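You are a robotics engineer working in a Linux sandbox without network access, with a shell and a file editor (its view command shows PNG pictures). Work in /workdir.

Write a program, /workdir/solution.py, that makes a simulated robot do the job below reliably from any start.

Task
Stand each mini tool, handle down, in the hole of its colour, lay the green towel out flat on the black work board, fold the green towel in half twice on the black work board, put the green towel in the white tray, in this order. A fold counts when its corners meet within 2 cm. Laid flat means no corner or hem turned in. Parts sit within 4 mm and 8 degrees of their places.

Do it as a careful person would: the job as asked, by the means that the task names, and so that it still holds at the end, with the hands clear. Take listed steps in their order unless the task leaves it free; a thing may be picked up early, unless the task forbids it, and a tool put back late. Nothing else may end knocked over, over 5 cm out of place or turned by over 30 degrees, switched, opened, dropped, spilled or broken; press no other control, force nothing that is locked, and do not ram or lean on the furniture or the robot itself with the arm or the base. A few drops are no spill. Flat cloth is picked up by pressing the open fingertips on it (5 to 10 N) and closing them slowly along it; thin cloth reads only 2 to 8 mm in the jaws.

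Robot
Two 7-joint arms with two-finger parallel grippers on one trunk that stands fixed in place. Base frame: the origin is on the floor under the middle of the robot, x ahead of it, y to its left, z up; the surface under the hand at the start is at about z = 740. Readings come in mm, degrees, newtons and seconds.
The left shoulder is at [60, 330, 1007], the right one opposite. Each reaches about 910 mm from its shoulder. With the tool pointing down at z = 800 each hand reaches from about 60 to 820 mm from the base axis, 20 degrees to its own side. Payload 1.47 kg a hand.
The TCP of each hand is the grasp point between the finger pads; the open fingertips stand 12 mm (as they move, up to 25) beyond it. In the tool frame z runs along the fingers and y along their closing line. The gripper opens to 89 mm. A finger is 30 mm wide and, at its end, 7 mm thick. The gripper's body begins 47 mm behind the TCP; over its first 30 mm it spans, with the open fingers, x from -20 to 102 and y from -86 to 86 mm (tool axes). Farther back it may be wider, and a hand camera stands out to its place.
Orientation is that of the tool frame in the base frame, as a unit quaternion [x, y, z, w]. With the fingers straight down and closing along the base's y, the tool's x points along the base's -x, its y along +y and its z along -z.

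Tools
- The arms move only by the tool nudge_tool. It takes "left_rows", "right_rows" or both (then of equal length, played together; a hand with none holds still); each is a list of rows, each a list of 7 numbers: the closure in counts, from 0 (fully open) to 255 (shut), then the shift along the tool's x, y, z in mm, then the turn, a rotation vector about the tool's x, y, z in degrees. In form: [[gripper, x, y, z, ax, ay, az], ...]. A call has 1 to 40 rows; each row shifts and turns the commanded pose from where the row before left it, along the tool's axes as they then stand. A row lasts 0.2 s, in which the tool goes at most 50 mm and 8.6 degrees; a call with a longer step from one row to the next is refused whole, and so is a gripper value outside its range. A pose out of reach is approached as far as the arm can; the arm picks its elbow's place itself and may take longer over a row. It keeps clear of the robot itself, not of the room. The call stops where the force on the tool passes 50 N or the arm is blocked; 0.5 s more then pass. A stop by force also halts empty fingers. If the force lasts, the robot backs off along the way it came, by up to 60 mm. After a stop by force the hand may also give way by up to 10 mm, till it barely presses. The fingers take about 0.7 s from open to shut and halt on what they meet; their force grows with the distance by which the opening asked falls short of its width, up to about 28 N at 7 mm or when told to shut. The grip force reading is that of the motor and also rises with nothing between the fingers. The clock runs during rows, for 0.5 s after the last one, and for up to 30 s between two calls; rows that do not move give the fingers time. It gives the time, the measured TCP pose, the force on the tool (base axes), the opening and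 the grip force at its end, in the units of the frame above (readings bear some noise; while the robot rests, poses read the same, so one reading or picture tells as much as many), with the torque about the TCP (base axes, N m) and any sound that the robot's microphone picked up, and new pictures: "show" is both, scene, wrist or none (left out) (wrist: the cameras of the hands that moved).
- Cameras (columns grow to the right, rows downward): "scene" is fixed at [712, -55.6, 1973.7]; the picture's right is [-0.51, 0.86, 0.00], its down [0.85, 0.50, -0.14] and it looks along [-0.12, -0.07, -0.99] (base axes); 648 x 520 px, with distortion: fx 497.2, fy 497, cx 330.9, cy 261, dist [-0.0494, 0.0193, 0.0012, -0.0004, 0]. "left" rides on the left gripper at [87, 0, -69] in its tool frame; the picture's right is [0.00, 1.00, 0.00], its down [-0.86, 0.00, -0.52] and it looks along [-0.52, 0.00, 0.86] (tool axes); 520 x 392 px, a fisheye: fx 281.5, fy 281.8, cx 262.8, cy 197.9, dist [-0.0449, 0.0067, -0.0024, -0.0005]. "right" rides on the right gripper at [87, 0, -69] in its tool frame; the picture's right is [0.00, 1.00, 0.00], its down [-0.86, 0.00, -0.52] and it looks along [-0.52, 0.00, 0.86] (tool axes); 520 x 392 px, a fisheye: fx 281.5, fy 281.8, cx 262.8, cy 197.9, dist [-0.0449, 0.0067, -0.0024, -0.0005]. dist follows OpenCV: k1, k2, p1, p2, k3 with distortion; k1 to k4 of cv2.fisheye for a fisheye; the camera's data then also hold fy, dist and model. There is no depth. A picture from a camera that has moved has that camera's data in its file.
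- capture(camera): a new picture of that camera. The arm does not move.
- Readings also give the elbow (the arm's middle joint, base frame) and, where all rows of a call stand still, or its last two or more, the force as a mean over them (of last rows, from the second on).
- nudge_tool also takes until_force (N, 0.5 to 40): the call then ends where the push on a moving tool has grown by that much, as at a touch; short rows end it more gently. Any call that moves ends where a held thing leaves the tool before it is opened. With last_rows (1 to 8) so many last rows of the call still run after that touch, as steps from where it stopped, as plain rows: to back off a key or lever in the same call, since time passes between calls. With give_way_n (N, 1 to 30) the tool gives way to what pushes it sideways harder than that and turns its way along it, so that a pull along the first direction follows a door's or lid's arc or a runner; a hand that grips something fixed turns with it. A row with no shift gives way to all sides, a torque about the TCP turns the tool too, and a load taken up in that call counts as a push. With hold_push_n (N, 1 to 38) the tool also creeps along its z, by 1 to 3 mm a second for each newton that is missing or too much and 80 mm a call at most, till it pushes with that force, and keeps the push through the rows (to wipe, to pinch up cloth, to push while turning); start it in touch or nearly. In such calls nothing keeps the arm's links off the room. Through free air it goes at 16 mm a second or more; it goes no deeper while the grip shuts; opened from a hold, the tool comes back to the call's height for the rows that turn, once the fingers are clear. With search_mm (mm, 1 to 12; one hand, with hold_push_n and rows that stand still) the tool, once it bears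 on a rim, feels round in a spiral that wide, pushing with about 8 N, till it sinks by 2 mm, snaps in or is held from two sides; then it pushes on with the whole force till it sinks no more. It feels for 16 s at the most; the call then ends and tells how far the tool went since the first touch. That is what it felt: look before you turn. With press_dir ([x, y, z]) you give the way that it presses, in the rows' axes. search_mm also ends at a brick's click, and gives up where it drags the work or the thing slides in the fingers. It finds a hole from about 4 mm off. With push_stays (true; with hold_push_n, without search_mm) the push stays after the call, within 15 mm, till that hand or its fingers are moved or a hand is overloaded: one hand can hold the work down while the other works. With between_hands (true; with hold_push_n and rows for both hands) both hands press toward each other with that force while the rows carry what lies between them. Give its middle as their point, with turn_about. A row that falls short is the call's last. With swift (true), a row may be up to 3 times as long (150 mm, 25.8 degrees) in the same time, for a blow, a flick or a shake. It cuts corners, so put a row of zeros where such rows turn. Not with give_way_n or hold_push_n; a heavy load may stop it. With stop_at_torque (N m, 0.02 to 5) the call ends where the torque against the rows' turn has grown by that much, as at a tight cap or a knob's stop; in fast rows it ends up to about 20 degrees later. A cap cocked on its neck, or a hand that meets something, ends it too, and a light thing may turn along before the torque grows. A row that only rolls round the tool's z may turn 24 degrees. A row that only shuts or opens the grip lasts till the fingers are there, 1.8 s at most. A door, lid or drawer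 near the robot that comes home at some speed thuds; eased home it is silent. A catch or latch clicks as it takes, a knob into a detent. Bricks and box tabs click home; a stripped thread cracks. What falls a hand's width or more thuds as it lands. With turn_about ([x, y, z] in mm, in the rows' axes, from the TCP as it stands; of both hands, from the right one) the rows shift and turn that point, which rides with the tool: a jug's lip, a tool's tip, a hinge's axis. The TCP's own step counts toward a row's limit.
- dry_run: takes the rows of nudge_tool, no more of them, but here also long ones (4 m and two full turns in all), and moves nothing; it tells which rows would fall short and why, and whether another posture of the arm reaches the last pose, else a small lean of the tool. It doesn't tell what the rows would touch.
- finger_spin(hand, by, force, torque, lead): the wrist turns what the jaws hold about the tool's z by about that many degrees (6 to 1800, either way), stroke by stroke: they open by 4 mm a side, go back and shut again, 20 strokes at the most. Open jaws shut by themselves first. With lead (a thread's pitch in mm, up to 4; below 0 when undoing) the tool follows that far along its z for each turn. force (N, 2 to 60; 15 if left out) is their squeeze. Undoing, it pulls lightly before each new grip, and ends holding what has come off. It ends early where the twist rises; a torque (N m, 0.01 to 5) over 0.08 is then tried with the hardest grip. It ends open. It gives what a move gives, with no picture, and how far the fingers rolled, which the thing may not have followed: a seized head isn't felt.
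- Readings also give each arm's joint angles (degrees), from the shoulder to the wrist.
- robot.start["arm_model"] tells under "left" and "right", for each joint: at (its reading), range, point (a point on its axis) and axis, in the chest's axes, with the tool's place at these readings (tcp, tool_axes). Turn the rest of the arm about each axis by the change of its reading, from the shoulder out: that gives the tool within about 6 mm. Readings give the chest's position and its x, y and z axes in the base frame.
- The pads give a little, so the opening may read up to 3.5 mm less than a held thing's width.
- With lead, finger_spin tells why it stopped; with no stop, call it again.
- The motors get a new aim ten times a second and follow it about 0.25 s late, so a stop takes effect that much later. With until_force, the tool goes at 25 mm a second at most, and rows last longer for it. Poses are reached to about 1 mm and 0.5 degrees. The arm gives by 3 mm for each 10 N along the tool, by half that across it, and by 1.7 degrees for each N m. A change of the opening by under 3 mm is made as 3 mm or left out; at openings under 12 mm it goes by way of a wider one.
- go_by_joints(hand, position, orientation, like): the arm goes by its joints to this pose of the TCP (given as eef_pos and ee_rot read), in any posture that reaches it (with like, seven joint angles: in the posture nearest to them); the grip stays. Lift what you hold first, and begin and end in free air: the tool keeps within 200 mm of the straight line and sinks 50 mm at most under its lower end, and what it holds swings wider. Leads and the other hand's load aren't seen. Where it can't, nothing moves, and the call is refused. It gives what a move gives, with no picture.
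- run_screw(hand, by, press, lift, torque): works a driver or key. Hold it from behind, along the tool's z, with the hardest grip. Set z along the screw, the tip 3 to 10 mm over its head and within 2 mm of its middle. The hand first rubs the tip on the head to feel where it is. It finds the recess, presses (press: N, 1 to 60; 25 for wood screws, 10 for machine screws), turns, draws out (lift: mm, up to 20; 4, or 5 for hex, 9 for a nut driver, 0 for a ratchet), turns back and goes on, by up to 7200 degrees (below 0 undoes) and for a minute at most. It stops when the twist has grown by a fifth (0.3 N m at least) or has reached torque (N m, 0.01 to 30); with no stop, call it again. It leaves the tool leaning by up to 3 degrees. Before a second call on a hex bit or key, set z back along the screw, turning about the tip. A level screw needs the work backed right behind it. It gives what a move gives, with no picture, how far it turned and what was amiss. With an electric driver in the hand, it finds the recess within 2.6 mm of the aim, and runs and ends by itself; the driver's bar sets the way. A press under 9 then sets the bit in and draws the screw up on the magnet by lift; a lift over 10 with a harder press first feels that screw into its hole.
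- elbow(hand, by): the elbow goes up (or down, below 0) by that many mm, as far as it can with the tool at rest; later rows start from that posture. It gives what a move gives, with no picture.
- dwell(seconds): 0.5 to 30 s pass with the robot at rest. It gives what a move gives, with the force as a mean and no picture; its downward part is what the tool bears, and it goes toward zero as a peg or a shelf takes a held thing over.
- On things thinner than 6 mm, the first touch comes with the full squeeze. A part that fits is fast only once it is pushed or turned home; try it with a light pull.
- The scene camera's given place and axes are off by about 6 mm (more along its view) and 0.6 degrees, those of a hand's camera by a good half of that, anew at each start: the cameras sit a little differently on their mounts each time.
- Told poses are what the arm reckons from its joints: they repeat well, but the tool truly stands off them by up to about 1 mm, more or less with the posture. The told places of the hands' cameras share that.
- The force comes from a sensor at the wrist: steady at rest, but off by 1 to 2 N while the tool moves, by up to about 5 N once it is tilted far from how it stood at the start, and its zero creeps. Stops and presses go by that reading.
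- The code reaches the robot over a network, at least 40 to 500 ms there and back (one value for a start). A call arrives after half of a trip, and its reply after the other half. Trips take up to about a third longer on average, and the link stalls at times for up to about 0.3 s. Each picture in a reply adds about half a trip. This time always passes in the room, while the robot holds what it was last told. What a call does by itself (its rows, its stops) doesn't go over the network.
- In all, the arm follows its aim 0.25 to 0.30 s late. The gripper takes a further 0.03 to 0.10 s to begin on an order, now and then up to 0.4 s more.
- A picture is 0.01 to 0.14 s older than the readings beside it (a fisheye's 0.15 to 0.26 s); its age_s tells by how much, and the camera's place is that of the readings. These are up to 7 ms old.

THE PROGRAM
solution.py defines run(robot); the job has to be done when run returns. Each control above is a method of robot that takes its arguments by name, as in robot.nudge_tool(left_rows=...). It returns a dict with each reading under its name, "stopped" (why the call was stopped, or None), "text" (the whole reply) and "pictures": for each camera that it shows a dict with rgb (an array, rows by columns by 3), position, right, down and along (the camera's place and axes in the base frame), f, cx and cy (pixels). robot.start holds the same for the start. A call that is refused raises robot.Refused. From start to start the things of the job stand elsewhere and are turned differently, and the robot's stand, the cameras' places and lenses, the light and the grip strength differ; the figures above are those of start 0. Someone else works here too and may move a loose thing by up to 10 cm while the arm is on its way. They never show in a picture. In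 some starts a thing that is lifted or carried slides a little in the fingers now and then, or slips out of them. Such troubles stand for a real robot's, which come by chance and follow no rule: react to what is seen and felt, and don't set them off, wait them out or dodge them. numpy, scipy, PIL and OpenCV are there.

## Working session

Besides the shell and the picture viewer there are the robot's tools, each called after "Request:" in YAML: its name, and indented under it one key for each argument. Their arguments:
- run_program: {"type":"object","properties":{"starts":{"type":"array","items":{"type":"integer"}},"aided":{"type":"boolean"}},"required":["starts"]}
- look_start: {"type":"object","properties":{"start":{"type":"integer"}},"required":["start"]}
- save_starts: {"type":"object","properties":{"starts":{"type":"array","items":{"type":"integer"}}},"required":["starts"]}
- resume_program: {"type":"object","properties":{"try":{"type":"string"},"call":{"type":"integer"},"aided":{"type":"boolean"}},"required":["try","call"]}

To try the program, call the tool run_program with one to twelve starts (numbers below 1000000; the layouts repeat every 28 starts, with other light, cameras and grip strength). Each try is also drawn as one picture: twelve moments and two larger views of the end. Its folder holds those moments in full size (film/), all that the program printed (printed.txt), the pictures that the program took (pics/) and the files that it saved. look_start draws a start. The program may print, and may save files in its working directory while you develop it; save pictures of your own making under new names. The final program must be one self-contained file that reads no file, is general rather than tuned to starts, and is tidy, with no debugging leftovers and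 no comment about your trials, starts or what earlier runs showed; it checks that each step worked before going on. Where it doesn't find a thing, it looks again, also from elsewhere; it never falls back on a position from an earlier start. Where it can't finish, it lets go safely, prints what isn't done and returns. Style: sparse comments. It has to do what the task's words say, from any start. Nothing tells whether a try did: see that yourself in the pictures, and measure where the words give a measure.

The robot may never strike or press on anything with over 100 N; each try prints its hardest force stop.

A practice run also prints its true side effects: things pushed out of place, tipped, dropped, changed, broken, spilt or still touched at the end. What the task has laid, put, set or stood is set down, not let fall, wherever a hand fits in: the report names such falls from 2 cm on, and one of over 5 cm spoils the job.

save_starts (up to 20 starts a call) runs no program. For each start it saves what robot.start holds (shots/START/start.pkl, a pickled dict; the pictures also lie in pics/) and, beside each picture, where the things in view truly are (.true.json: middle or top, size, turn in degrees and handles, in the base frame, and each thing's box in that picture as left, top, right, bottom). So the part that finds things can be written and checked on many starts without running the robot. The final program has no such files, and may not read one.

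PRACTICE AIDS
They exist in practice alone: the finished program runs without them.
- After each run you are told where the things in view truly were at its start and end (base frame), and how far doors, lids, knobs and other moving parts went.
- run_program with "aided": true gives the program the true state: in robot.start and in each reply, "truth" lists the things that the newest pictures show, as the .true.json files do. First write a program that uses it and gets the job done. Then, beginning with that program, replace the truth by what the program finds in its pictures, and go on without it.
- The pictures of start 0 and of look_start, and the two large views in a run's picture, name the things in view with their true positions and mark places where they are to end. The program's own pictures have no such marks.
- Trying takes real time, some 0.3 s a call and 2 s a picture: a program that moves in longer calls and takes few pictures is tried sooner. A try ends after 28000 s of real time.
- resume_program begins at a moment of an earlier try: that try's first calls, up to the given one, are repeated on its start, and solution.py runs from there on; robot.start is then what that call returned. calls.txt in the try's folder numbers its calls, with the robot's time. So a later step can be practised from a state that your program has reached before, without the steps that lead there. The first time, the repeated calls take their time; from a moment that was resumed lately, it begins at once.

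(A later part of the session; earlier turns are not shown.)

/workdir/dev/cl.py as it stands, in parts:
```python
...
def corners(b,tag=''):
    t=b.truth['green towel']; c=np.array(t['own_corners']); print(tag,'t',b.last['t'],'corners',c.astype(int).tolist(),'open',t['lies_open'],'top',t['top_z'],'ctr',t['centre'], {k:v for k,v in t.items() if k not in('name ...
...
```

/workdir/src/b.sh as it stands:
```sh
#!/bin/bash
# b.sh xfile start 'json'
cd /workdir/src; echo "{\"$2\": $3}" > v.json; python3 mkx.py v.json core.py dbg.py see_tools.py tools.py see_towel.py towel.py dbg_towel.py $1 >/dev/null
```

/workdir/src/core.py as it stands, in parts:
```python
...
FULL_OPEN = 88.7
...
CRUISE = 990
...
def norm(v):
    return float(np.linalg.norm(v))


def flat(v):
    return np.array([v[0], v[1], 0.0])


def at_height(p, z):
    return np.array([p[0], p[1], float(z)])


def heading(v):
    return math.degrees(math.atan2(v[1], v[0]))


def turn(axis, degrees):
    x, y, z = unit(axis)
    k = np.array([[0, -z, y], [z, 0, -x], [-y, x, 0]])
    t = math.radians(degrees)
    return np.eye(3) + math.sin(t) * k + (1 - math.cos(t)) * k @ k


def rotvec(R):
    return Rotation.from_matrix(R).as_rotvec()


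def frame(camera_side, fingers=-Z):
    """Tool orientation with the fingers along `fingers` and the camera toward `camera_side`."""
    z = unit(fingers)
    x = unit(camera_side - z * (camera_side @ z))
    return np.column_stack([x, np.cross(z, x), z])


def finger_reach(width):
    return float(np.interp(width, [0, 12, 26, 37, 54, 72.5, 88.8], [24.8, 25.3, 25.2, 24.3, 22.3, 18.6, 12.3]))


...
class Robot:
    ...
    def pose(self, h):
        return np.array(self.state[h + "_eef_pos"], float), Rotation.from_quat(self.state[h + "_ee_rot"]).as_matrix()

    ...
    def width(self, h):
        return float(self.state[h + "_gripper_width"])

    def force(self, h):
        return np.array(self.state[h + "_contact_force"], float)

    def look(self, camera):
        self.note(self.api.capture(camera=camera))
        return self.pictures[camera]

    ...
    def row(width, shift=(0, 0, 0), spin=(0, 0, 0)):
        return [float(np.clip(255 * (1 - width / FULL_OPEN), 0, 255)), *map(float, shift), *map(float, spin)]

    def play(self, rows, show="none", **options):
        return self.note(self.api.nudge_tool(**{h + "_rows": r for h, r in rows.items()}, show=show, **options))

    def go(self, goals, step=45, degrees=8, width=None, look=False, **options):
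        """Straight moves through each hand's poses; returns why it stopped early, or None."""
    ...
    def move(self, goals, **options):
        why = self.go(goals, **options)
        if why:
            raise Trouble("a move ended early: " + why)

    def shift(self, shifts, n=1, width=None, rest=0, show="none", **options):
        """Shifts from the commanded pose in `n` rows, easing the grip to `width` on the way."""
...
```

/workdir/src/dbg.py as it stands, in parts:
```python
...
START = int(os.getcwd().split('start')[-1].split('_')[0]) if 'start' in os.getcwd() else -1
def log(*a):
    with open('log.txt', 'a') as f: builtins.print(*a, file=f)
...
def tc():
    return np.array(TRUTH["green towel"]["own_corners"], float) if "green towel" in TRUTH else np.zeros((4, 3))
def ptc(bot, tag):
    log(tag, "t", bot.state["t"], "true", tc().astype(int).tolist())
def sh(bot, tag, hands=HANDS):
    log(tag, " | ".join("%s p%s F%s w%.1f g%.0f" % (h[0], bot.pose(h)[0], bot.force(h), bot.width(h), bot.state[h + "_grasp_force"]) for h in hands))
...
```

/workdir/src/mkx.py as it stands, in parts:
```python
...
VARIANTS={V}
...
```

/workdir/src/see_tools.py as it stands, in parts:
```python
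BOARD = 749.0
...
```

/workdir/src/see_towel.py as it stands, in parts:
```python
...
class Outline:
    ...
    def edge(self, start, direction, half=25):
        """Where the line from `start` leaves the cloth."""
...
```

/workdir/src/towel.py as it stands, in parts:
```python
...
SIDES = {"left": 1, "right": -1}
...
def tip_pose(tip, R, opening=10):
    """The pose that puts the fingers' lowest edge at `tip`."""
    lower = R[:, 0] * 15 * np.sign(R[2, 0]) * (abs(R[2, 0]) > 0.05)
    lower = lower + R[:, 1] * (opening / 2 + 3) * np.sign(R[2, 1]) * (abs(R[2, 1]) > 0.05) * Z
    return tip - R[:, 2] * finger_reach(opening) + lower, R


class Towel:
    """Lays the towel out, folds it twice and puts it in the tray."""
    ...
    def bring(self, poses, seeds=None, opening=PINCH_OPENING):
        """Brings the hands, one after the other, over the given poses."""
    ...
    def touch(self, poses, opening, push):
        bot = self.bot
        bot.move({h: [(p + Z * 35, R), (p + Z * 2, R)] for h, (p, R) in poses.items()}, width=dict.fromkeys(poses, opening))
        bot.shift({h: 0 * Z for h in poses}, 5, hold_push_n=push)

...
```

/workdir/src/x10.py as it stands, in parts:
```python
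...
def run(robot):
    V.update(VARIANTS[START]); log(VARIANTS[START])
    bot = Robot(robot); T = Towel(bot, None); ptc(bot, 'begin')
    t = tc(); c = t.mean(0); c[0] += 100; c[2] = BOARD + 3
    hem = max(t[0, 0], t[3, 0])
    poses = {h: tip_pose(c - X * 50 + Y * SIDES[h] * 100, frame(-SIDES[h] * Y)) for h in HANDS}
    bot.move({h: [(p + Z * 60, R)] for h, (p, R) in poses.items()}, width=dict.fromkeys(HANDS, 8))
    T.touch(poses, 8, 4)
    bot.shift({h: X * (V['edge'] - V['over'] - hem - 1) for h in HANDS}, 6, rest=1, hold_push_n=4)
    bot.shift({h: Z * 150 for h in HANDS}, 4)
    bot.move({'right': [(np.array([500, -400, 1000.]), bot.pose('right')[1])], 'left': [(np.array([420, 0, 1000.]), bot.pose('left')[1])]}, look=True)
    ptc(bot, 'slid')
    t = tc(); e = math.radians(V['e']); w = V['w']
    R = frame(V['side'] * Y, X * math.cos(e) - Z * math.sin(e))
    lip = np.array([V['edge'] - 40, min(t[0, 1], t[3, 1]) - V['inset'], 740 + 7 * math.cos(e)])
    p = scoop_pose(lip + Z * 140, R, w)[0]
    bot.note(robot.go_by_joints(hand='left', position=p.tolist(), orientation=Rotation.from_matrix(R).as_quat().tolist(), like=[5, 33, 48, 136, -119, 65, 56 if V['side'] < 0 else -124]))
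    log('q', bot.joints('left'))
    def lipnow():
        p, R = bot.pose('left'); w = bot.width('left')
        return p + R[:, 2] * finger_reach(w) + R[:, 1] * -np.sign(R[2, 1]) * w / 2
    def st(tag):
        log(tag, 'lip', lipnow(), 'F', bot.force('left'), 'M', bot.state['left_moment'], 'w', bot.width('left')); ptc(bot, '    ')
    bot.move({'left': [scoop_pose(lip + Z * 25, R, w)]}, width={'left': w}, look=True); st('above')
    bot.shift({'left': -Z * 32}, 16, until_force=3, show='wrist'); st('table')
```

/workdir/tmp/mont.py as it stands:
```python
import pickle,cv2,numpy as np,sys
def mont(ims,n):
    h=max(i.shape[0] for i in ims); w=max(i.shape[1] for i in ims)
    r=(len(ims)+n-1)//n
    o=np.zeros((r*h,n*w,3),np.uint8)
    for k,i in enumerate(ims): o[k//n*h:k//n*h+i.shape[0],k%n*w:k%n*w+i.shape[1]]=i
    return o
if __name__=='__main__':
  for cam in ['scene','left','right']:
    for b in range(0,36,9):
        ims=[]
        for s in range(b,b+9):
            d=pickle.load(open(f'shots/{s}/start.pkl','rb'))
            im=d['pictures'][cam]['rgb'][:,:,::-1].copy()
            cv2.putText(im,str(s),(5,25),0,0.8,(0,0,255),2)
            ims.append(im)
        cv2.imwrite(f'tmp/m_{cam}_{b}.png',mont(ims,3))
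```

Request:
resume_program:
  try: "017_start57"
  call: 39
  aided: true

```text
start 57: the program ran to its end; ended at 113 s after 6 calls; force stops 0; side effects: none; picture: runs/023_start57/film.png
truly, at the start (base frame, mm): mini trowel middle [485.0, 230.0, 756.0], turned 179.0 degrees; mini dibber middle [529.0, 234.0, 756.0], turned 179.0 degrees; mini rake middle [573.0, 232.0, 758.0], turned 179.0 degrees; mini brush middle [617.0, 236.0, 756.0], turned 178.0 degrees; mini spade middle [661.0, 234.0, 756.0], turned 179.0 degrees; mini lifter middle [705.0, 233.0, 756.0], turned 179.0 degrees; mini tamper middle [749.0, 238.0, 756.0], turned 179.0 degrees; mini pick middle [793.0, 232.0, 756.0], turned 180.0 degrees; green towel middle [725.0, -178.0, 750.0], its own corners [[512.0, -18.0, 750.0], [506.0, -318.0, 752.0], [929.0, -331.0, 750.0], [934.0, -31.0, 750.0]], 100% lying open; black work board top [725.0, -135.0, 749.0], turned -90.0 degrees; tray top [625.0, -460.0, 753.0], turned -90.0 degrees
truly, at the end (base frame, mm): mini trowel middle [485.0, 230.0, 756.0], turned 179.0 degrees; mini dibber middle [529.0, 234.0, 756.0], turned 179.0 degrees; mini rake middle [573.0, 232.0, 758.0], turned 179.0 degrees; mini brush middle [617.0, 236.0, 756.0], turned 178.0 degrees; mini spade middle [661.0, 234.0, 756.0], turned 179.0 degrees; mini lifter middle [705.0, 233.0, 756.0], turned 179.0 degrees; mini tamper middle [749.0, 238.0, 756.0], turned 179.0 degrees; mini pick middle [793.0, 232.0, 756.0], turned 180.0 degrees; green towel middle [528.0, -142.0, 751.0], its own corners [[426.0, 14.0, 747.0], [423.0, -286.0, 747.0], [428.0, -289.0, 743.0], [433.0, 10.0, 747.0]], 53% lying open; black work board top [725.0, -135.0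, 749.0], turned -90.0 degrees; tray top [625.0, -460.0, 753.0], turned -90.0 degrees; white tray middle [625.0, -460.0, 764.0], turned -90.0 degrees; tool block middle [640.0, 93.0, 769.0], turned 0.0 degrees; black work board middle [725.0, -135.0, 744.0], turned -90.0 degrees; tube end middle [377.0, -719.0, 755.0], turned 37.0 degrees
```

```bash
cd /workdir; cat runs/023*/log.txt; tail -12 runs/023*/calls.txt; ls runs/023*/pics | tail -12; cat dev/sheet.py
```

```text
{'s': 0}
begin t 103.0 true [[468, 14, 751], [465, -287, 754], [469, -290, 750], [475, 10, 750]]
Traceback (most recent call last):
  File "solution.py", line 1087, in run
    try: _run(robot)
         ~~~~^^^^^^^
  File "solution.py", line 1068, in run
    bot.move({'right': [(np.array([500, -400, 1000.]), bot.pose('right')[1])], 'left': [(np.array([420, 0, 1000.]), bot.pose('left')[1])]}, look=True)
    ~~~~~~~~^^^^^^^^^^^^^^^^^^^^^^^^^^^^^^^^^^^^^^^^^^^^^^^^^^^^^^^^^^^^^^^^^^^^^^^^^^^^^^^^^^^^^^^^^^^^^^^^^^^^^^^^^^^^^^^^^^^^^^^^^^^^^^^^^^^^^^^^^^
  File "solution.py", line 270, in move
    raise Trouble("a move ended early: " + why)
<run_path>.Trouble: a move ended early: fell short

PRINT CRASH
34 88.9 s nudge_tool
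35 92.5 s nudge_tool
36 98.2 s nudge_tool
37 99.4 s nudge_tool
38 101.2 s nudge_tool
39 103.0 s nudge_tool
40 104.2 s nudge_tool
41 105.2 s nudge_tool
42 106.9 s nudge_tool
43 108.9 s nudge_tool
44 110.4 s nudge_tool
45 112.4 s nudge_tool
056_left.json
056_left.png
056_right.json
056_right.png
063_left.json
063_left.png
063_right.json
063_right.png
import sys,glob,cv2,os
sys.path.insert(0,'/workdir/tmp')
from mont import mont
run=glob.glob('/workdir/runs/'+sys.argv[1]+'*')[0]
pats=sys.argv[2].split(',') if len(sys.argv)>2 else ['*']
fs=[]
for p in pats:
    if '-' in p:
        a,b=p.split('-'); fs+=[f for f in sorted(glob.glob(run+'/pics/*.png')) if int(a)<=int(os.path.basename(f).split('_')[0])<=int(b)]
    else: fs+=sorted(glob.glob(run+'/pics/'+p+'*.png'))
ims=[]
sc=float(sys.argv[4]) if len(sys.argv)>4 else 1
for f in fs:
    im=cv2.imread(f)
    if 'scene' in f: im=cv2.resize(im,(489,392),interpolation=cv2.INTER_AREA)
    im=cv2.resize(im,None,fx=sc,fy=sc,interpolation=cv2.INTER_AREA if sc<1 else cv2.INTER_CUBIC)
    cv2.putText(im,os.path.basename(f)[:-4],(5,20),0,.6,(0,0,255),2); ims.append(im)
cv2.imwrite('/workdir/tmp/s.png',mont(ims,int(sys.argv[3]) if len(sys.argv)>3 else 3))
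```

```bash
cd /workdir/src; python3 - <<'E'
s=open('x10.py').read()
a=s.index("    t = tc(); c = t.mean(0)"); b=s.index("    ptc(bot, 'slid')")
s=s[:a]+"""    bot.go({'right': [(bot.pose('right')[0] - Y * 150 + Z * 60, bot.pose('right')[1])], 'left': [(bot.pose('left')[0] - X * 60 + Z * 60, bot.pose('left')[1])]}, look=True)
"""+s[b:]
open('x10.py','w').write(s)
E
./b.sh x10.py 57 '{"side":-1}'
```

```text
(no output)
```

Request:
resume_program:
  try: "023_start57"
  call: 44
  aided: true

```text
start 57: the program ran to its end; ended at 120 s after 4 calls; force stops 0; side effects: none; picture: runs/024_start57/film.png
truly, at the start (base frame, mm): mini trowel middle [485.0, 230.0, 756.0], turned 179.0 degrees; mini dibber middle [529.0, 234.0, 756.0], turned 179.0 degrees; mini rake middle [573.0, 232.0, 758.0], turned 179.0 degrees; mini brush middle [617.0, 236.0, 756.0], turned 178.0 degrees; mini spade middle [661.0, 234.0, 756.0], turned 179.0 degrees; mini lifter middle [705.0, 233.0, 756.0], turned 179.0 degrees; mini tamper middle [749.0, 238.0, 756.0], turned 179.0 degrees; mini pick middle [793.0, 232.0, 756.0], turned 180.0 degrees; green towel middle [725.0, -178.0, 750.0], its own corners [[512.0, -18.0, 750.0], [506.0, -318.0, 752.0], [929.0, -331.0, 750.0], [934.0, -31.0, 750.0]], 100% lying open; black work board top [725.0, -135.0, 749.0], turned -90.0 degrees; tray top [625.0, -460.0, 753.0], turned -90.0 degrees
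truly, at the end (base frame, mm): mini trowel middle [485.0, 230.0, 756.0], turned 179.0 degrees; mini dibber middle [529.0, 234.0, 756.0], turned 179.0 degrees; mini rake middle [573.0, 232.0, 758.0], turned 179.0 degrees; mini brush middle [617.0, 236.0, 756.0], turned 178.0 degrees; mini spade middle [661.0, 234.0, 756.0], turned 179.0 degrees; mini lifter middle [705.0, 233.0, 756.0], turned 179.0 degrees; mini tamper middle [749.0, 238.0, 756.0], turned 179.0 degrees; mini pick middle [793.0, 232.0, 756.0], turned 180.0 degrees; green towel middle [528.0, -142.0, 751.0], its own corners [[426.0, 14.0, 747.0], [423.0, -286.0, 747.0], [428.0, -289.0, 743.0], [433.0, 10.0, 747.0]], 53% lying open; black work board top [725.0, -135.0, 749.0], turned -90.0 degrees; tray top [625.0, -460.0, 753.0], turned -90.0 degrees; tool block middle [640.0, 93.0, 769.0], turned 0.0 degrees; white tray middle [625.0, -460.0, 764.0], turned -90.0 degrees; black work board middle [725.0, -135.0, 744.0], turned -90.0 degrees; tube end middle [377.0, -719.0, 755.0], turned 37.0 degrees; tube end middle [333.0, -719.0, 755.0], turned 48.0 degrees
```

```bash
cd /workdir; cat runs/024*/log.txt; tail -6 runs/024*/calls.txt; ls runs/024*/pics | grep png | tail -6; python3 dev/sheet.py 024 57-99 2 1.2
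```

```text
{'side': -1, 's': 0}
begin t 110.4 true [[426, 14, 747], [423, -286, 747], [428, -289, 743], [433, 10, 747]]
slid t 112.4 true [[426, 14, 747], [423, -286, 747], [428, -289, 743], [433, 10, 747]]
q [ 30.3  -1.7  27.6 138.9 -86.6  44.7  36.7]
above lip [404.3 -14.4 771. ] F [1.3 0.8 1.4] M [-0.08, 0.28, -0.09] w 88.9
     t 116.8 true [[426, 14, 747], [423, -286, 747], [428, -289, 743], [433, 10, 747]]
table lip [404.7 -14.2 747.6] F [1.3 1.1 2.2] M [-0.08, 0.32, -0.11] w 88.9
     t 120.3 true [[426, 14, 747], [423, -286, 747], [428, -289, 743], [433, 10, 747]]
43 108.9 s nudge_tool
44 110.4 s nudge_tool
45 112.4 s nudge_tool
46 115.0 s go_by_joints
47 116.8 s nudge_tool
48 120.3 s nudge_tool
064_left.png
064_right.png
067_left.png
068_left.png
```

View /workdir/tmp/s.png

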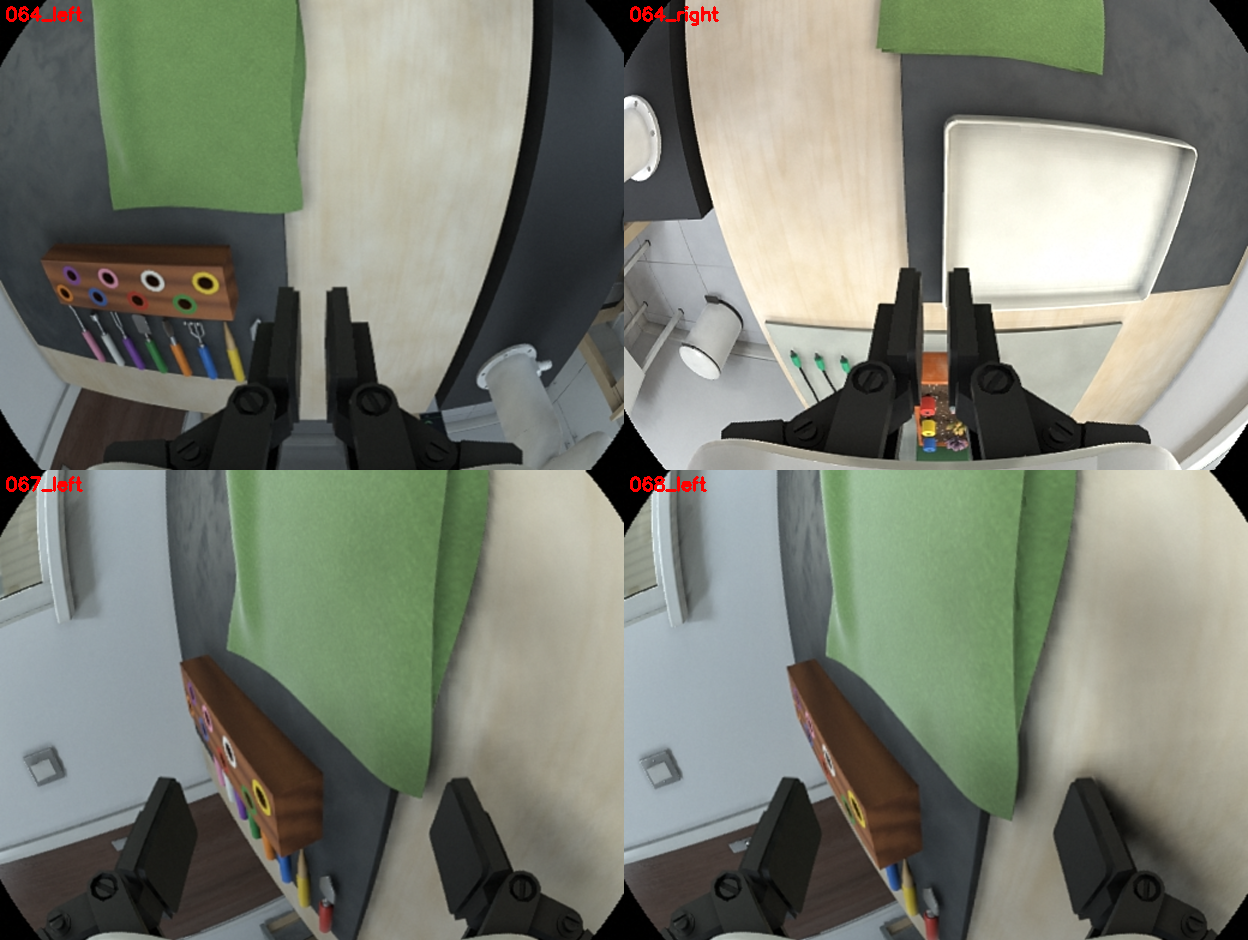

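```bash
cd /workdir/src; cat > x10.py <<'E'

V = dict(w=88.7, inset=20, side=-1, edge=445, path=[(-12, 0, 62), (5, 0, 62), (10, 10, 55), (17, 22, 42), (27, 30, 30), (45, 22, 28)], shots=[1, 2, 3, 4, 5], x0=432, h='left')
def scoop_pose(lip, R, w):
    down = R[:, 1] * -np.sign(R[2, 1])
    return lip - R[:, 2] * finger_reach(w) - down * w / 2, R
def run(robot):
    V.update(VARIANTS[START]); log(VARIANTS[START]); h = V['h']
    bot = Robot(robot); T = Towel(bot, None); ptc(bot, 'begin')
    t = tc(); w = V['w']; y = min(t[0, 1], t[3, 1]) - V['inset']
    def Rof(e): return frame(V['side'] * Y, X * math.cos(math.radians(e)) - Z * math.sin(math.radians(e)))
    def lipnow():
        p, R = bot.pose(h); w = bot.width(h)
        return p + R[:, 2] * finger_reach(w) + R[:, 1] * -np.sign(R[2, 1]) * w / 2
    def st(tag):
        log(tag, 'lip', lipnow(), 'F', bot.force(h), 'w %.1f' % bot.width(h), tc()[[0, 3]].astype(int).tolist())
    e = V['path'][0][2]
    bot.move({h: [scoop_pose(np.array([V['x0'] - 25, y, 758]), Rof(e), w)]}, width={h: w}); st('above')
    bot.shift({h: -Z * 20}, 12, until_force=3); st('table')
    z0 = lipnow()[2] + 0.7; log('expected', 740 + 7 * math.cos(math.radians(e)))
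    for k, (dx, dz, e) in enumerate(V['path']):
        lip = np.array([V['x0'] + dx, y, z0 + dz])
        bot.move({h: [scoop_pose(lip, Rof(e), w)]}, step=5, degrees=4, look=k in V['shots']); st('step %d' % k)
    R = Rof(e); poses = [bot.pose(h)] + [scoop_pose(lip + Z * 6 * k / 8, R, w * (1 - k / 8)) for k in range(1, 9)]
    bot.play({h: [bot.row(w * (1 - k / 8), R.T @ (poses[k][0] - poses[k - 1][0])) for k in range(1, 9)] + [bot.row(0)] * 4}, 'wrist'); bot.asked[h] = 0; st('shut')
    bot.move({h: [(bot.pose(h)[0] + Z * 60 + X * 20, R)]}, step=12, look=True); st('lifted')
E
./b.sh x10.py 57 '{}'
```

```text
(no output)
```

Request:
resume_program:
  try: "024_start57"
  call: 47
  aided: true

```text
start 57: the program ran to its end; ended at 138 s after 10 calls; force stops 0; side effects: none; picture: runs/025_start57/film.png
truly, at the start (base frame, mm): mini trowel middle [485.0, 230.0, 756.0], turned 179.0 degrees; mini dibber middle [529.0, 234.0, 756.0], turned 179.0 degrees; mini rake middle [573.0, 232.0, 758.0], turned 179.0 degrees; mini brush middle [617.0, 236.0, 756.0], turned 178.0 degrees; mini spade middle [661.0, 234.0, 756.0], turned 179.0 degrees; mini lifter middle [705.0, 233.0, 756.0], turned 179.0 degrees; mini tamper middle [749.0, 238.0, 756.0], turned 179.0 degrees; mini pick middle [793.0, 232.0, 756.0], turned 180.0 degrees; green towel middle [725.0, -178.0, 750.0], its own corners [[512.0, -18.0, 750.0], [506.0, -318.0, 752.0], [929.0, -331.0, 750.0], [934.0, -31.0, 750.0]], 100% lying open; black work board top [725.0, -135.0, 749.0], turned -90.0 degrees; tray top [625.0, -460.0, 753.0], turned -90.0 degrees
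truly, at the end (base frame, mm): mini trowel middle [485.0, 230.0, 756.0], turned 179.0 degrees; mini dibber middle [529.0, 234.0, 756.0], turned 179.0 degrees; mini rake middle [573.0, 232.0, 758.0], turned 179.0 degrees; mini brush middle [617.0, 236.0, 756.0], turned 178.0 degrees; mini spade middle [661.0, 234.0, 756.0], turned 179.0 degrees; mini lifter middle [705.0, 233.0, 756.0], turned 179.0 degrees; mini tamper middle [749.0, 238.0, 756.0], turned 179.0 degrees; mini pick middle [793.0, 232.0, 756.0], turned 180.0 degrees; green towel middle [529.0, -142.0, 751.0], its own corners [[432.0, 14.0, 749.0], [422.0, -283.0, 747.0], [427.0, -287.0, 743.0], [440.0, 9.0, 748.0]], 52% lying open; black work board top [725.0, -135.0, 749.0], turned -90.0 degrees; tray top [625.0, -460.0, 753.0], turned -90.0 degrees; tool block middle [640.0, 93.0, 769.0], turned 0.0 degrees; white tray middle [625.0, -460.0, 764.0], turned -90.0 degrees; black work board middle [725.0, -135.0, 744.0], turned -90.0 degrees; tube end middle [377.0, -719.0, 755.0], turned 37.0 degrees; tube end middle [333.0, -719.0, 755.0], turned 48.0 degrees
```

```bash
cd /workdir; cat runs/025*/log.txt; python3 dev/sheet.py 025 68-99 4 0.75
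```

```text
{'s': 0}
begin t 116.8 true [[426, 14, 747], [423, -286, 747], [428, -289, 743], [433, 10, 747]]
above lip [407.1 -10.  757.9] F [0.1 0.1 0.4] w 88.9 [[426, 14, 747], [433, 10, 747]]
table lip [407.1  -9.5 742.7] F [0.2 0.3 1.7] w 88.9 [[426, 14, 747], [433, 10, 747]]
expected 743.2863009395012
step 0 lip [420.  -10.  743.7] F [0.  0.3 0.8] w 88.9 [[426, 14, 747], [433, 10, 747]]
step 1 lip [437.  -10.  743.2] F [0.2 0.1 0.9] w 88.9 [[436, 14, 748], [440, 9, 745]]
step 2 lip [441.4 -10.8 753.4] F [0.2 0.6 0.9] w 88.9 [[435, 12, 774], [446, 7, 755]]
step 3 lip [449.6  -9.4 765.5] F [0.9 0.8 1.2] w 88.9 [[435, 10, 779], [446, -2, 750]]
step 4 lip [458.6 -10.2 773. ] F [1.4 0.8 1.6] w 88.9 [[455, 1, 803], [446, -5, 757]]
step 5 lip [476.5  -9.4 765.4] F [1.7 0.9 1.9] w 88.9 [[511, -6, 787], [468, -8, 750]]
shut lip [477.1 -10.4 771.7] F [1.9 1.  1.9] w 0.0 [[501, -20, 804], [469, -5, 762]]
lifted lip [496.4 -10.4 832.1] F [1.9 1.1 1.7] w 0.0 [[432, 14, 749], [440, 9, 748]]
```

View /workdir/tmp/s.png

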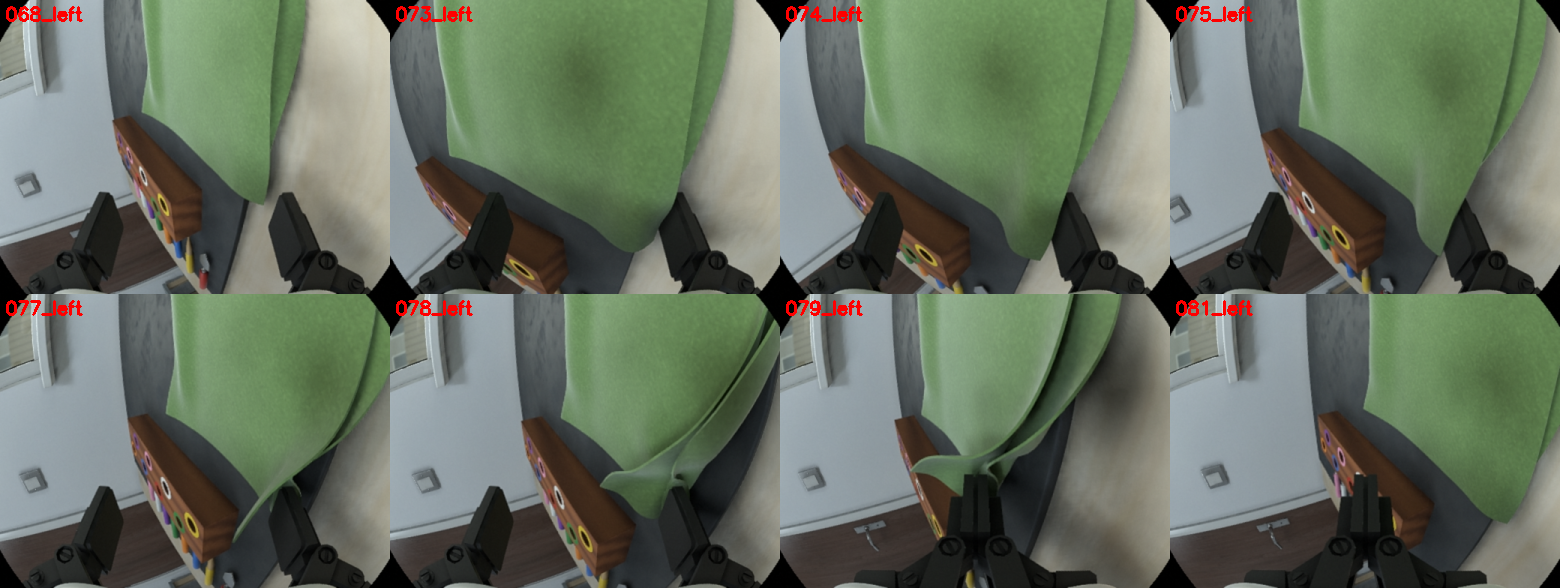

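```bash
cd /workdir/src; cat > x11.py <<'E'

V = dict(spin=90, edge=445, over=7, yc=-150, push=5, deg=4)
def twist(bot, R, at, moves, push):
    p = tip_pose(at, R, FULL_OPEN)
    bot.move({'right': [(p[0] + Z * 70, R)]}, width={'right': FULL_OPEN})
    Towel(bot, None).touch({'right': p}, FULL_OPEN, push)
    rows = []
    for shift, spin in moves:
        n = max(1, math.ceil(norm(shift) / 8), math.ceil(abs(spin) / V['deg']))
        for _ in range(n):
            rows.append(bot.row(FULL_OPEN, R.T @ flat(shift) / n, (0, 0, -spin / n))); R = turn(Z, spin / n) @ R
    for k in range(0, len(rows), 39):
        bot.play({'right': rows[k:k + 39] + [bot.row(FULL_OPEN)]}, hold_push_n=push)
    bot.shift({'right': Z * 200}, 5, rest=3, show='wrist')
    return R
def run(robot):
    V.update(VARIANTS[START]); log(VARIANTS[START])
    bot = Robot(robot); T = Towel(bot, None); ptc(bot, 'begin')
    t = tc(); c = t.mean(0); c[0] += 104; c[2] = BOARD + 3
    bot.go({'left': [(np.array([500, 20, 950.]), frame(-Y)), (np.array([400, 130, CRUISE]), frame(-Y))]})
    R = frame(Y) if V['spin'] < 0 else frame(X)
    mid = np.array([632, V['yc'], 0]); end = np.array([V['edge'] + 150 + 8, V['yc'], 0])
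    R = twist(bot, R, c, [(mid - c, 0), (0 * Z, V['spin']), (end - mid, 0)], V['push'])
    ptc(bot, 'turned')
    T.seen = type('S', (), dict(centre=at_height(end, BOARD)))
    s = T.look(330); log(s.corners)
    t = tc(); a, b = ((t[0] + t[3]) / 2, (t[1] + t[2]) / 2)[::1 if V['spin'] > 0 else -1]
    near = (s.corners[0] + s.corners[1]) / 2; yaw = heading(np.cross(s.corners[0] - s.corners[1], Z))
    log('near', near, 'yaw', yaw)
    R = twist(bot, frame(Y), at_height(near + X * 70, BOARD + 3), [(X * (V['edge'] - V['over'] - near[0]), -yaw)], V['push'])
    s = T.look(330); log(s.corners)
E
./b.sh x11.py 57 '{}'
```

```text
(no output)
```

Request:
resume_program:
  try: "017_start57"
  call: 39
  aided: true

```text
start 57: the program ran to its end; ended at 156 s after 16 calls; force stops 0; side effects: none; picture: runs/026_start57/film.png
truly, at the start (base frame, mm): mini trowel middle [485.0, 230.0, 756.0], turned 179.0 degrees; mini dibber middle [529.0, 234.0, 756.0], turned 179.0 degrees; mini rake middle [573.0, 232.0, 758.0], turned 179.0 degrees; mini brush middle [617.0, 236.0, 756.0], turned 178.0 degrees; mini spade middle [661.0, 234.0, 756.0], turned 179.0 degrees; mini lifter middle [705.0, 233.0, 756.0], turned 179.0 degrees; mini tamper middle [749.0, 238.0, 756.0], turned 179.0 degrees; mini pick middle [793.0, 232.0, 756.0], turned 180.0 degrees; green towel middle [725.0, -178.0, 750.0], its own corners [[512.0, -18.0, 750.0], [506.0, -318.0, 752.0], [929.0, -331.0, 750.0], [934.0, -31.0, 750.0]], 100% lying open; black work board top [725.0, -135.0, 749.0], turned -90.0 degrees; tray top [625.0, -460.0, 753.0], turned -90.0 degrees
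truly, at the end (base frame, mm): mini trowel middle [485.0, 230.0, 756.0], turned 179.0 degrees; mini dibber middle [529.0, 234.0, 756.0], turned 179.0 degrees; mini rake middle [573.0, 232.0, 758.0], turned 179.0 degrees; mini brush middle [617.0, 236.0, 756.0], turned 178.0 degrees; mini spade middle [661.0, 234.0, 756.0], turned 179.0 degrees; mini lifter middle [705.0, 233.0, 756.0], turned 179.0 degrees; mini tamper middle [749.0, 238.0, 756.0], turned 179.0 degrees; mini pick middle [793.0, 232.0, 756.0], turned 180.0 degrees; green towel middle [596.0, -146.0, 751.0], its own corners [[444.0, -253.0, 751.0], [742.0, -246.0, 754.0], [746.0, -242.0, 750.0], [448.0, -246.0, 750.0]], 53% lying open; black work board top [725.0, -135.0, 749.0], turned -90.0 degrees; tray top [625.0, -460.0, 753.0], turned -90.0 degrees; black work board middle [725.0, -135.0, 744.0], turned -90.0 degrees; tool block middle [640.0, 93.0, 769.0], turned 0.0 degrees; white tray middle [625.0, -460.0, 764.0], turned -90.0 degrees
```

```bash
cd /workdir; cat runs/026*/log.txt; tail -3 runs/026*/calls.txt; python3 dev/sheet.py 026 57-99 2 1
```

```text
{'s': 0}
begin t 103.0 true [[468, 14, 751], [465, -287, 754], [469, -290, 750], [475, 10, 750]]
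turned t 141.6 true [[451, -250, 751], [751, -254, 754], [755, -250, 750], [456, -243, 750]]
  look t 144.4 centre [ 605.5 -141. ] yaw -1.9 [306. 302.] [212.2 212.4] area 0.505 true [[451, -250], [751, -254], [755, -250], [456, -243]] err [  2.2 108.2]
[[ 459.  -33.  751.]
 [ 448. -245.  751.]
 [ 750. -249.  751.]
 [ 765.  -37.  751.]]
near [ 453.5 -139.   751. ] yaw -2.9702306071965117
  look t 155.5 centre [ 594.  -138.3] yaw 0.8 [307.1 299.1] [212.  212.9] area 0.505 true [[444, -253], [742, -246], [746, -242], [448, -246]] err [ -1.  108.5]
[[ 441.5  -37.   751. ]
 [ 443.5 -249.   751. ]
 [ 742.5 -240.   751. ]
 [ 748.5  -27.   751. ]]
53 151.1 s nudge_tool
54 153.3 s nudge_tool
55 155.5 s nudge_tool
```

View /workdir/tmp/s.png

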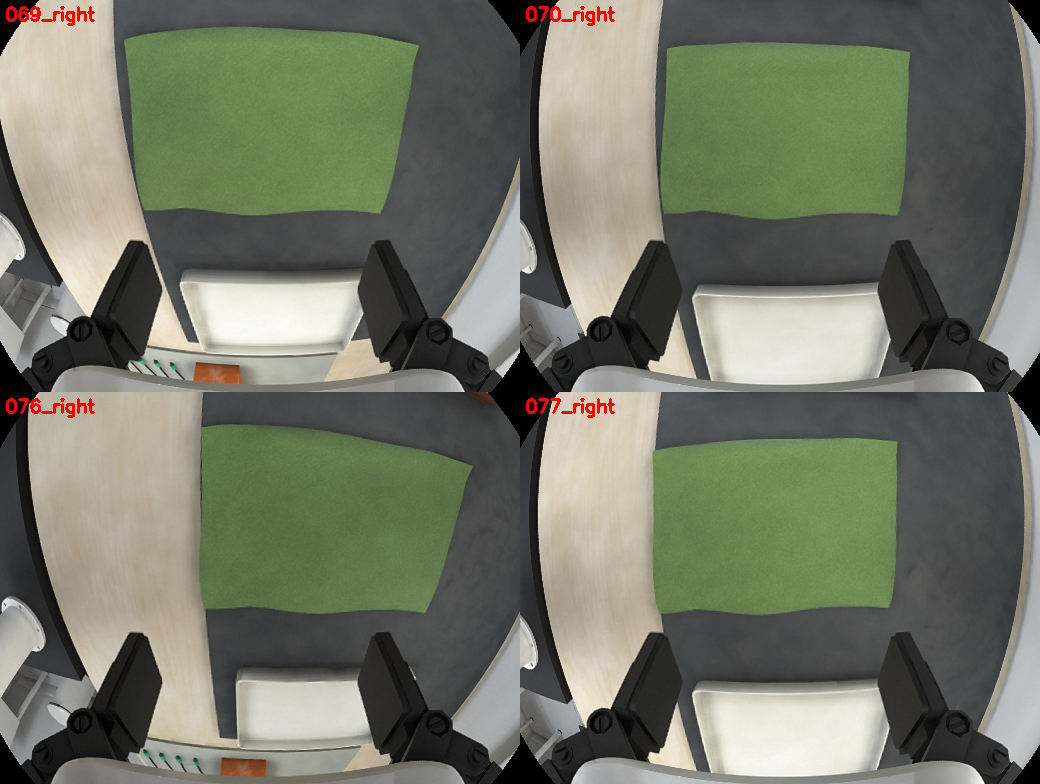

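```bash
cd /workdir/src; python3 - <<'E'
s=open('x11.py').read()
open('xt.py','w').write(s[s.index('def twist'):s.index('def run')])
E
cat > x12.py <<'E'

V = dict(edge=445, over=12, push=5, deg=4, f=30, gap=11, pin=7, inl=22, inr=18, low=741.8, H=140, short=30, zend=10, rel=50, stage=9)
def pin_pose(pin, side, u, tilt, w):
    R = frame(side, turn(np.cross(-Z, u), tilt) @ -Z)
    return pin - R[:, 2] * finger_reach(w) - R[:, 1] * np.sign(R[:, 1] @ u) * w / 2, R
def edge_pinch(bot, pins, u, w0):
    def tilt(w): return math.degrees(math.asin((BOARD + 2.5 - V['low']) / (w + 7)))
    def pose(h, t, w): return pin_pose(pins[h][0], pins[h][1], u, t, w)
    def run(steps, rest, show='none'):
        rows = {}
        for h in pins:
            poses = [pose(h, *s) for s in steps]
            rows[h] = [bot.row(w, R.T @ (q - p), np.degrees(rotvec(R.T @ S))) for (p, R), (q, S), (_, w) in zip(poses, poses[1:], steps[1:])] + [bot.row(steps[-1][1])] * rest
            bot.asked[h] = steps[-1][1]
        bot.play(rows, show, hold_push_n=V['pin'])
    Towel(bot, None).touch({h: pose(h, tilt(w0), w0) for h in pins}, w0, V['pin'])
    sh(bot, 'touch', list(pins))
    w1 = max(p[0] for p, _ in pins.values()) - V['edge'] + 4
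    run([(tilt(w), w) for w in np.linspace(w0, w1, 8)], 3, 'wrist'); sh(bot, 'engaged', list(pins)); ptc(bot, '  ')
    run([(t, w1) for t in np.linspace(tilt(w1), 2, 6)], 3, 'wrist'); sh(bot, 'rolled', list(pins)); ptc(bot, '  ')
    run([(2, w) for w in np.linspace(w1, 0, 6)], 4, 'wrist'); sh(bot, 'shut', list(pins)); ptc(bot, '  ')
    bot.shift({h: Z * 30 for h in pins}, 3, rest=3, show='wrist'); sh(bot, 'raised', list(pins)); ptc(bot, '  ')
def run(robot):
    V.update(VARIANTS[START]); log(VARIANTS[START])
    bot = Robot(robot); T = Towel(bot, None); ptc(bot, 'begin')
    T.seen = type('S', (), dict(centre=np.array([594, -140, BOARD])))
    near = np.array([442.5, -143, BOARD + 3])
    twist(bot, frame(Y), near + X * 70, [(X * (V['edge'] - V['over'] - near[0] - 3), 0)], V['push'])
    s = T.look(330); log(s.corners)
    spots = {'left': s.edge(s.corners[0] - Y * V['inl'] + X * 50, -X, 12), 'right': s.edge(s.corners[1] + Y * V['inr'] + X * 50, -X, 12)}
    log(spots)
    pins = {h: (at_height(p + X * V['f'], BOARD + 2.5), SIDES[h] * Y) for h, p in spots.items()}
    T.bring({h: pin_pose(p, side, X, 11, 40) for h, (p, side) in pins.items()}, opening=V['f'] + V['gap'])
    edge_pinch(bot, pins, X, V['f'] + V['gap'])
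E
cat > b.sh <<'E'
#!/bin/bash
# b.sh xfile start 'json'
cd /workdir/src; echo "{\"$2\": $3}" > v.json; python3 mkx.py v.json core.py dbg.py see_tools.py tools.py see_towel.py towel.py dbg_towel.py xt.py $1 >/dev/null
E
./b.sh x12.py 57 '{}'
```

```text
(no output)
```

Request:
resume_program:
  try: "026_start57"
  call: 55
  aided: true

```text
start 57: the program ran to its end; ended at 177 s after 8 calls; force stops 0; side effects: none; picture: runs/027_start57/film.png
truly, at the start (base frame, mm): mini trowel middle [485.0, 230.0, 756.0], turned 179.0 degrees; mini dibber middle [529.0, 234.0, 756.0], turned 179.0 degrees; mini rake middle [573.0, 232.0, 758.0], turned 179.0 degrees; mini brush middle [617.0, 236.0, 756.0], turned 178.0 degrees; mini spade middle [661.0, 234.0, 756.0], turned 179.0 degrees; mini lifter middle [705.0, 233.0, 756.0], turned 179.0 degrees; mini tamper middle [749.0, 238.0, 756.0], turned 179.0 degrees; mini pick middle [793.0, 232.0, 756.0], turned 180.0 degrees; green towel middle [725.0, -178.0, 750.0], its own corners [[512.0, -18.0, 750.0], [506.0, -318.0, 752.0], [929.0, -331.0, 750.0], [934.0, -31.0, 750.0]], 100% lying open; black work board top [725.0, -135.0, 749.0], turned -90.0 degrees; tray top [625.0, -460.0, 753.0], turned -90.0 degrees
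truly, at the end (base frame, mm): mini trowel middle [485.0, 230.0, 756.0], turned 179.0 degrees; mini dibber middle [529.0, 234.0, 756.0], turned 179.0 degrees; mini rake middle [573.0, 232.0, 758.0], turned 179.0 degrees; mini brush middle [617.0, 236.0, 756.0], turned 178.0 degrees; mini spade middle [661.0, 234.0, 756.0], turned 179.0 degrees; mini lifter middle [705.0, 233.0, 756.0], turned 179.0 degrees; mini tamper middle [749.0, 238.0, 756.0], turned 179.0 degrees; mini pick middle [793.0, 232.0, 756.0], turned 180.0 degrees; green towel middle [586.0, -146.0, 751.0], its own corners [[434.0, -253.0, 751.0], [733.0, -245.0, 754.0], [736.0, -241.0, 750.0], [438.0, -246.0, 750.0]], 53% lying open; black work board top [725.0, -135.0, 749.0], turned -90.0 degrees; tray top [625.0, -460.0, 753.0], turned -90.0 degrees; tool block middle [640.0, 93.0, 769.0], turned 0.0 degrees; white tray middle [625.0, -460.0, 764.0], turned -90.0 degrees; black work board middle [725.0, -135.0, 744.0], turned -90.0 degrees
```

```bash
cd /workdir; cat runs/027*/log.txt; tail -9 runs/027*/calls.txt; python3 dev/sheet.py 027 84-199 4 0.75
```

```text
{'s': 0}
begin t 155.5 true [[444, -253, 751], [742, -246, 754], [746, -242, 750], [448, -246, 750]]
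  look t 165.8 centre [ 584.3 -138.3] yaw 1.0 [308.1 299.1] [211.  211.9] area 0.504 true [[434, -253], [733, -245], [736, -241], [438, -246]] err [ -1. 108.]
[[ 431.  -38.  751.]
 [ 434. -249.  751.]
 [ 733. -239.  751.]
 [ 739.  -27.  751.]]
{'left': array([433., -60., 751.]), 'right': array([ 430., -231.,  751.])}
Traceback (most recent call last):
  File "solution.py", line 1104, in run
    try: _run(robot)
         ~~~~^^^^^^^
  File "solution.py", line 1098, in run
    T.bring({h: pin_pose(p, side, X, 11, 40) for h, (p, side) in pins.items()}, opening=V['f'] + V['gap'])
    ~~~~~~~^^^^^^^^^^^^^^^^^^^^^^^^^^^^^^^^^^^^^^^^^^^^^^^^^^^^^^^^^^^^^^^^^^^^^^^^^^^^^^^^^^^^^^^^^^^^^^^
  File "solution.py", line 854, in bring
    bot.fly(h, (high, R), seed, look=False)
    ~~~~~~~^^^^^^^^^^^^^^^^^^^^^^^^^^^^^^^^
  File "solution.py", line 304, in fly
    return self.pictures[h]
           ~~~~~~~~~~~~~^^^
KeyError: 'left'

PRINT CRASH
55 155.5 s nudge_tool
56 157.3 s nudge_tool
57 158.6 s nudge_tool
58 160.2 s nudge_tool
59 161.4 s nudge_tool
60 163.7 s nudge_tool
61 165.8 s nudge_tool
62 171.4 s nudge_tool
63 176.8 s nudge_tool
```

View /workdir/tmp/s.png

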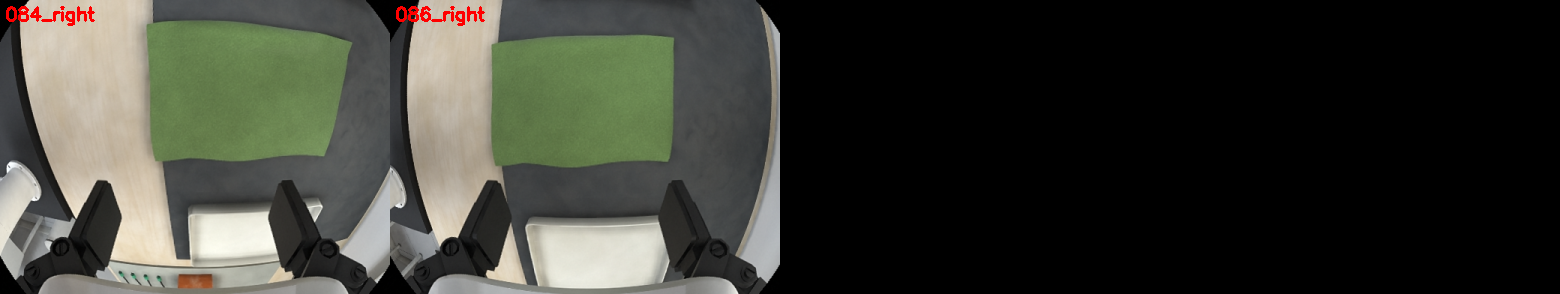

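```bash
cd /workdir/src; sed -i 's/        return self.pictures\[h\]$/        return self.pictures.get(h)/' core.py; python3 - <<'E'
s=open('x12.py').read()
a=s.index("    T.seen = type"); b=s.index("    pins = {h:")
s=s[:a]+"    spots = {'left': np.array([433., -38 - V['inl'], 751]), 'right': np.array([431., -249 + V['inr'], 751])}\n"+s[b:]
s=s.replace("    T.bring({h: pin_pose(p, side, X, 11, 40) for h, (p, side) in pins.items()}, opening=V['f'] + V['gap'])\n","")
open('x12.py','w').write(s)
E
./b.sh x12.py 57 '{}'
```

```text
(no output)
```

Request:
resume_program:
  try: "027_start57"
  call: 63
  aided: true

```text
start 57: the program ran to its end; ended at 190 s after 6 calls; force stops 0; side effects: td towel is still touched; picture: runs/028_start57/film.png
truly, at the start (base frame, mm): mini trowel middle [485.0, 230.0, 756.0], turned 179.0 degrees; mini dibber middle [529.0, 234.0, 756.0], turned 179.0 degrees; mini rake middle [573.0, 232.0, 758.0], turned 179.0 degrees; mini brush middle [617.0, 236.0, 756.0], turned 178.0 degrees; mini spade middle [661.0, 234.0, 756.0], turned 179.0 degrees; mini lifter middle [705.0, 233.0, 756.0], turned 179.0 degrees; mini tamper middle [749.0, 238.0, 756.0], turned 179.0 degrees; mini pick middle [793.0, 232.0, 756.0], turned 180.0 degrees; green towel middle [725.0, -178.0, 750.0], its own corners [[512.0, -18.0, 750.0], [506.0, -318.0, 752.0], [929.0, -331.0, 750.0], [934.0, -31.0, 750.0]], 100% lying open; black work board top [725.0, -135.0, 749.0], turned -90.0 degrees; tray top [625.0, -460.0, 753.0], turned -90.0 degrees
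truly, at the end (base frame, mm): mini trowel middle [485.0, 230.0, 756.0], turned 179.0 degrees; mini dibber middle [529.0, 234.0, 756.0], turned 179.0 degrees; mini rake middle [573.0, 232.0, 758.0], turned 179.0 degrees; mini brush middle [617.0, 236.0, 756.0], turned 178.0 degrees; mini spade middle [661.0, 234.0, 756.0], turned 179.0 degrees; mini lifter middle [705.0, 233.0, 756.0], turned 179.0 degrees; mini tamper middle [749.0, 238.0, 756.0], turned 179.0 degrees; mini pick middle [793.0, 232.0, 756.0], turned 180.0 degrees; green towel middle [588.0, -145.0, 756.0], its own corners [[464.0, -248.0, 801.0], [728.0, -249.0, 753.0], [737.0, -241.0, 750.0], [464.0, -245.0, 784.0]], 49% lying open; black work board top [725.0, -135.0, 749.0], turned -90.0 degrees; tray top [625.0, -460.0, 753.0], turned -90.0 degrees; tool block middle [640.0, 93.0, 769.0], turned 0.0 degrees; black work board middle [725.0, -135.0, 744.0], turned -90.0 degrees; white tray middle [625.0, -460.0, 764.0], turned -90.0 degrees
```

```bash
cd /workdir; cat runs/028*/log.txt; tail -7 runs/028*/calls.txt; python3 dev/sheet.py 028 87-199 4 0.75
```

```text
{'s': 0}
begin t 176.8 true [[434, -253, 751], [733, -245, 754], [736, -241, 750], [438, -246, 750]]
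touch l p[440.4 -60.9 769.8] F[-0.4  1.3  6.4] w41.0 g0 | r p[ 439.5 -231.2  769.9] F[-0.7 -0.4  6. ] w41.4 g1
   stopped: stopped in row 10 (left hand): the held thing left the tool; the commanded pose is now the
engaged l p[445.9 -61.3 771. ] F[0.1 0.4 1.8] w22.4 g0 | r p[ 444.8 -231.2  771.5] F[-0.4 -0.1  1.8] w20.9 g1
   t 183.3 true [[442, -253, 751], [733, -245, 754], [736, -241, 750], [443, -245, 750]]
rolled l p[456.2 -62.3 775.5] F[0.3 0.8 7.8] w22.8 g1 | r p[ 454.  -230.4  775.9] F[-1.3 -0.8  7.7] w21.3 g1
   t 185.6 true [[444, -252, 757], [733, -245, 754], [737, -241, 750], [446, -245, 751]]
shut l p[465.9 -62.7 777.3] F[-1.8  0.1  6.9] w8.0 g24 | r p[ 464.8 -231.   782.4] F[ 0.6 -0.6  7. ] w3.4 g28
   t 188.2 true [[465, -249, 775], [734, -245, 754], [738, -241, 750], [465, -245, 758]]
raised l p[465.6 -61.7 803. ] F[-0.3 -1.9  0. ] w2.3 g8 | r p[ 463.8 -230.6  808.3] F[-0.4  1.5 -0.2] w2.3 g28
   t 190.2 true [[464, -248, 801], [728, -249, 753], [737, -241, 750], [464, -245, 784]]
63 176.8 s nudge_tool
64 178.8 s nudge_tool
65 180.5 s nudge_tool
66 183.3 s nudge_tool
67 185.6 s nudge_tool
68 188.2 s nudge_tool
69 190.2 s nudge_tool
```

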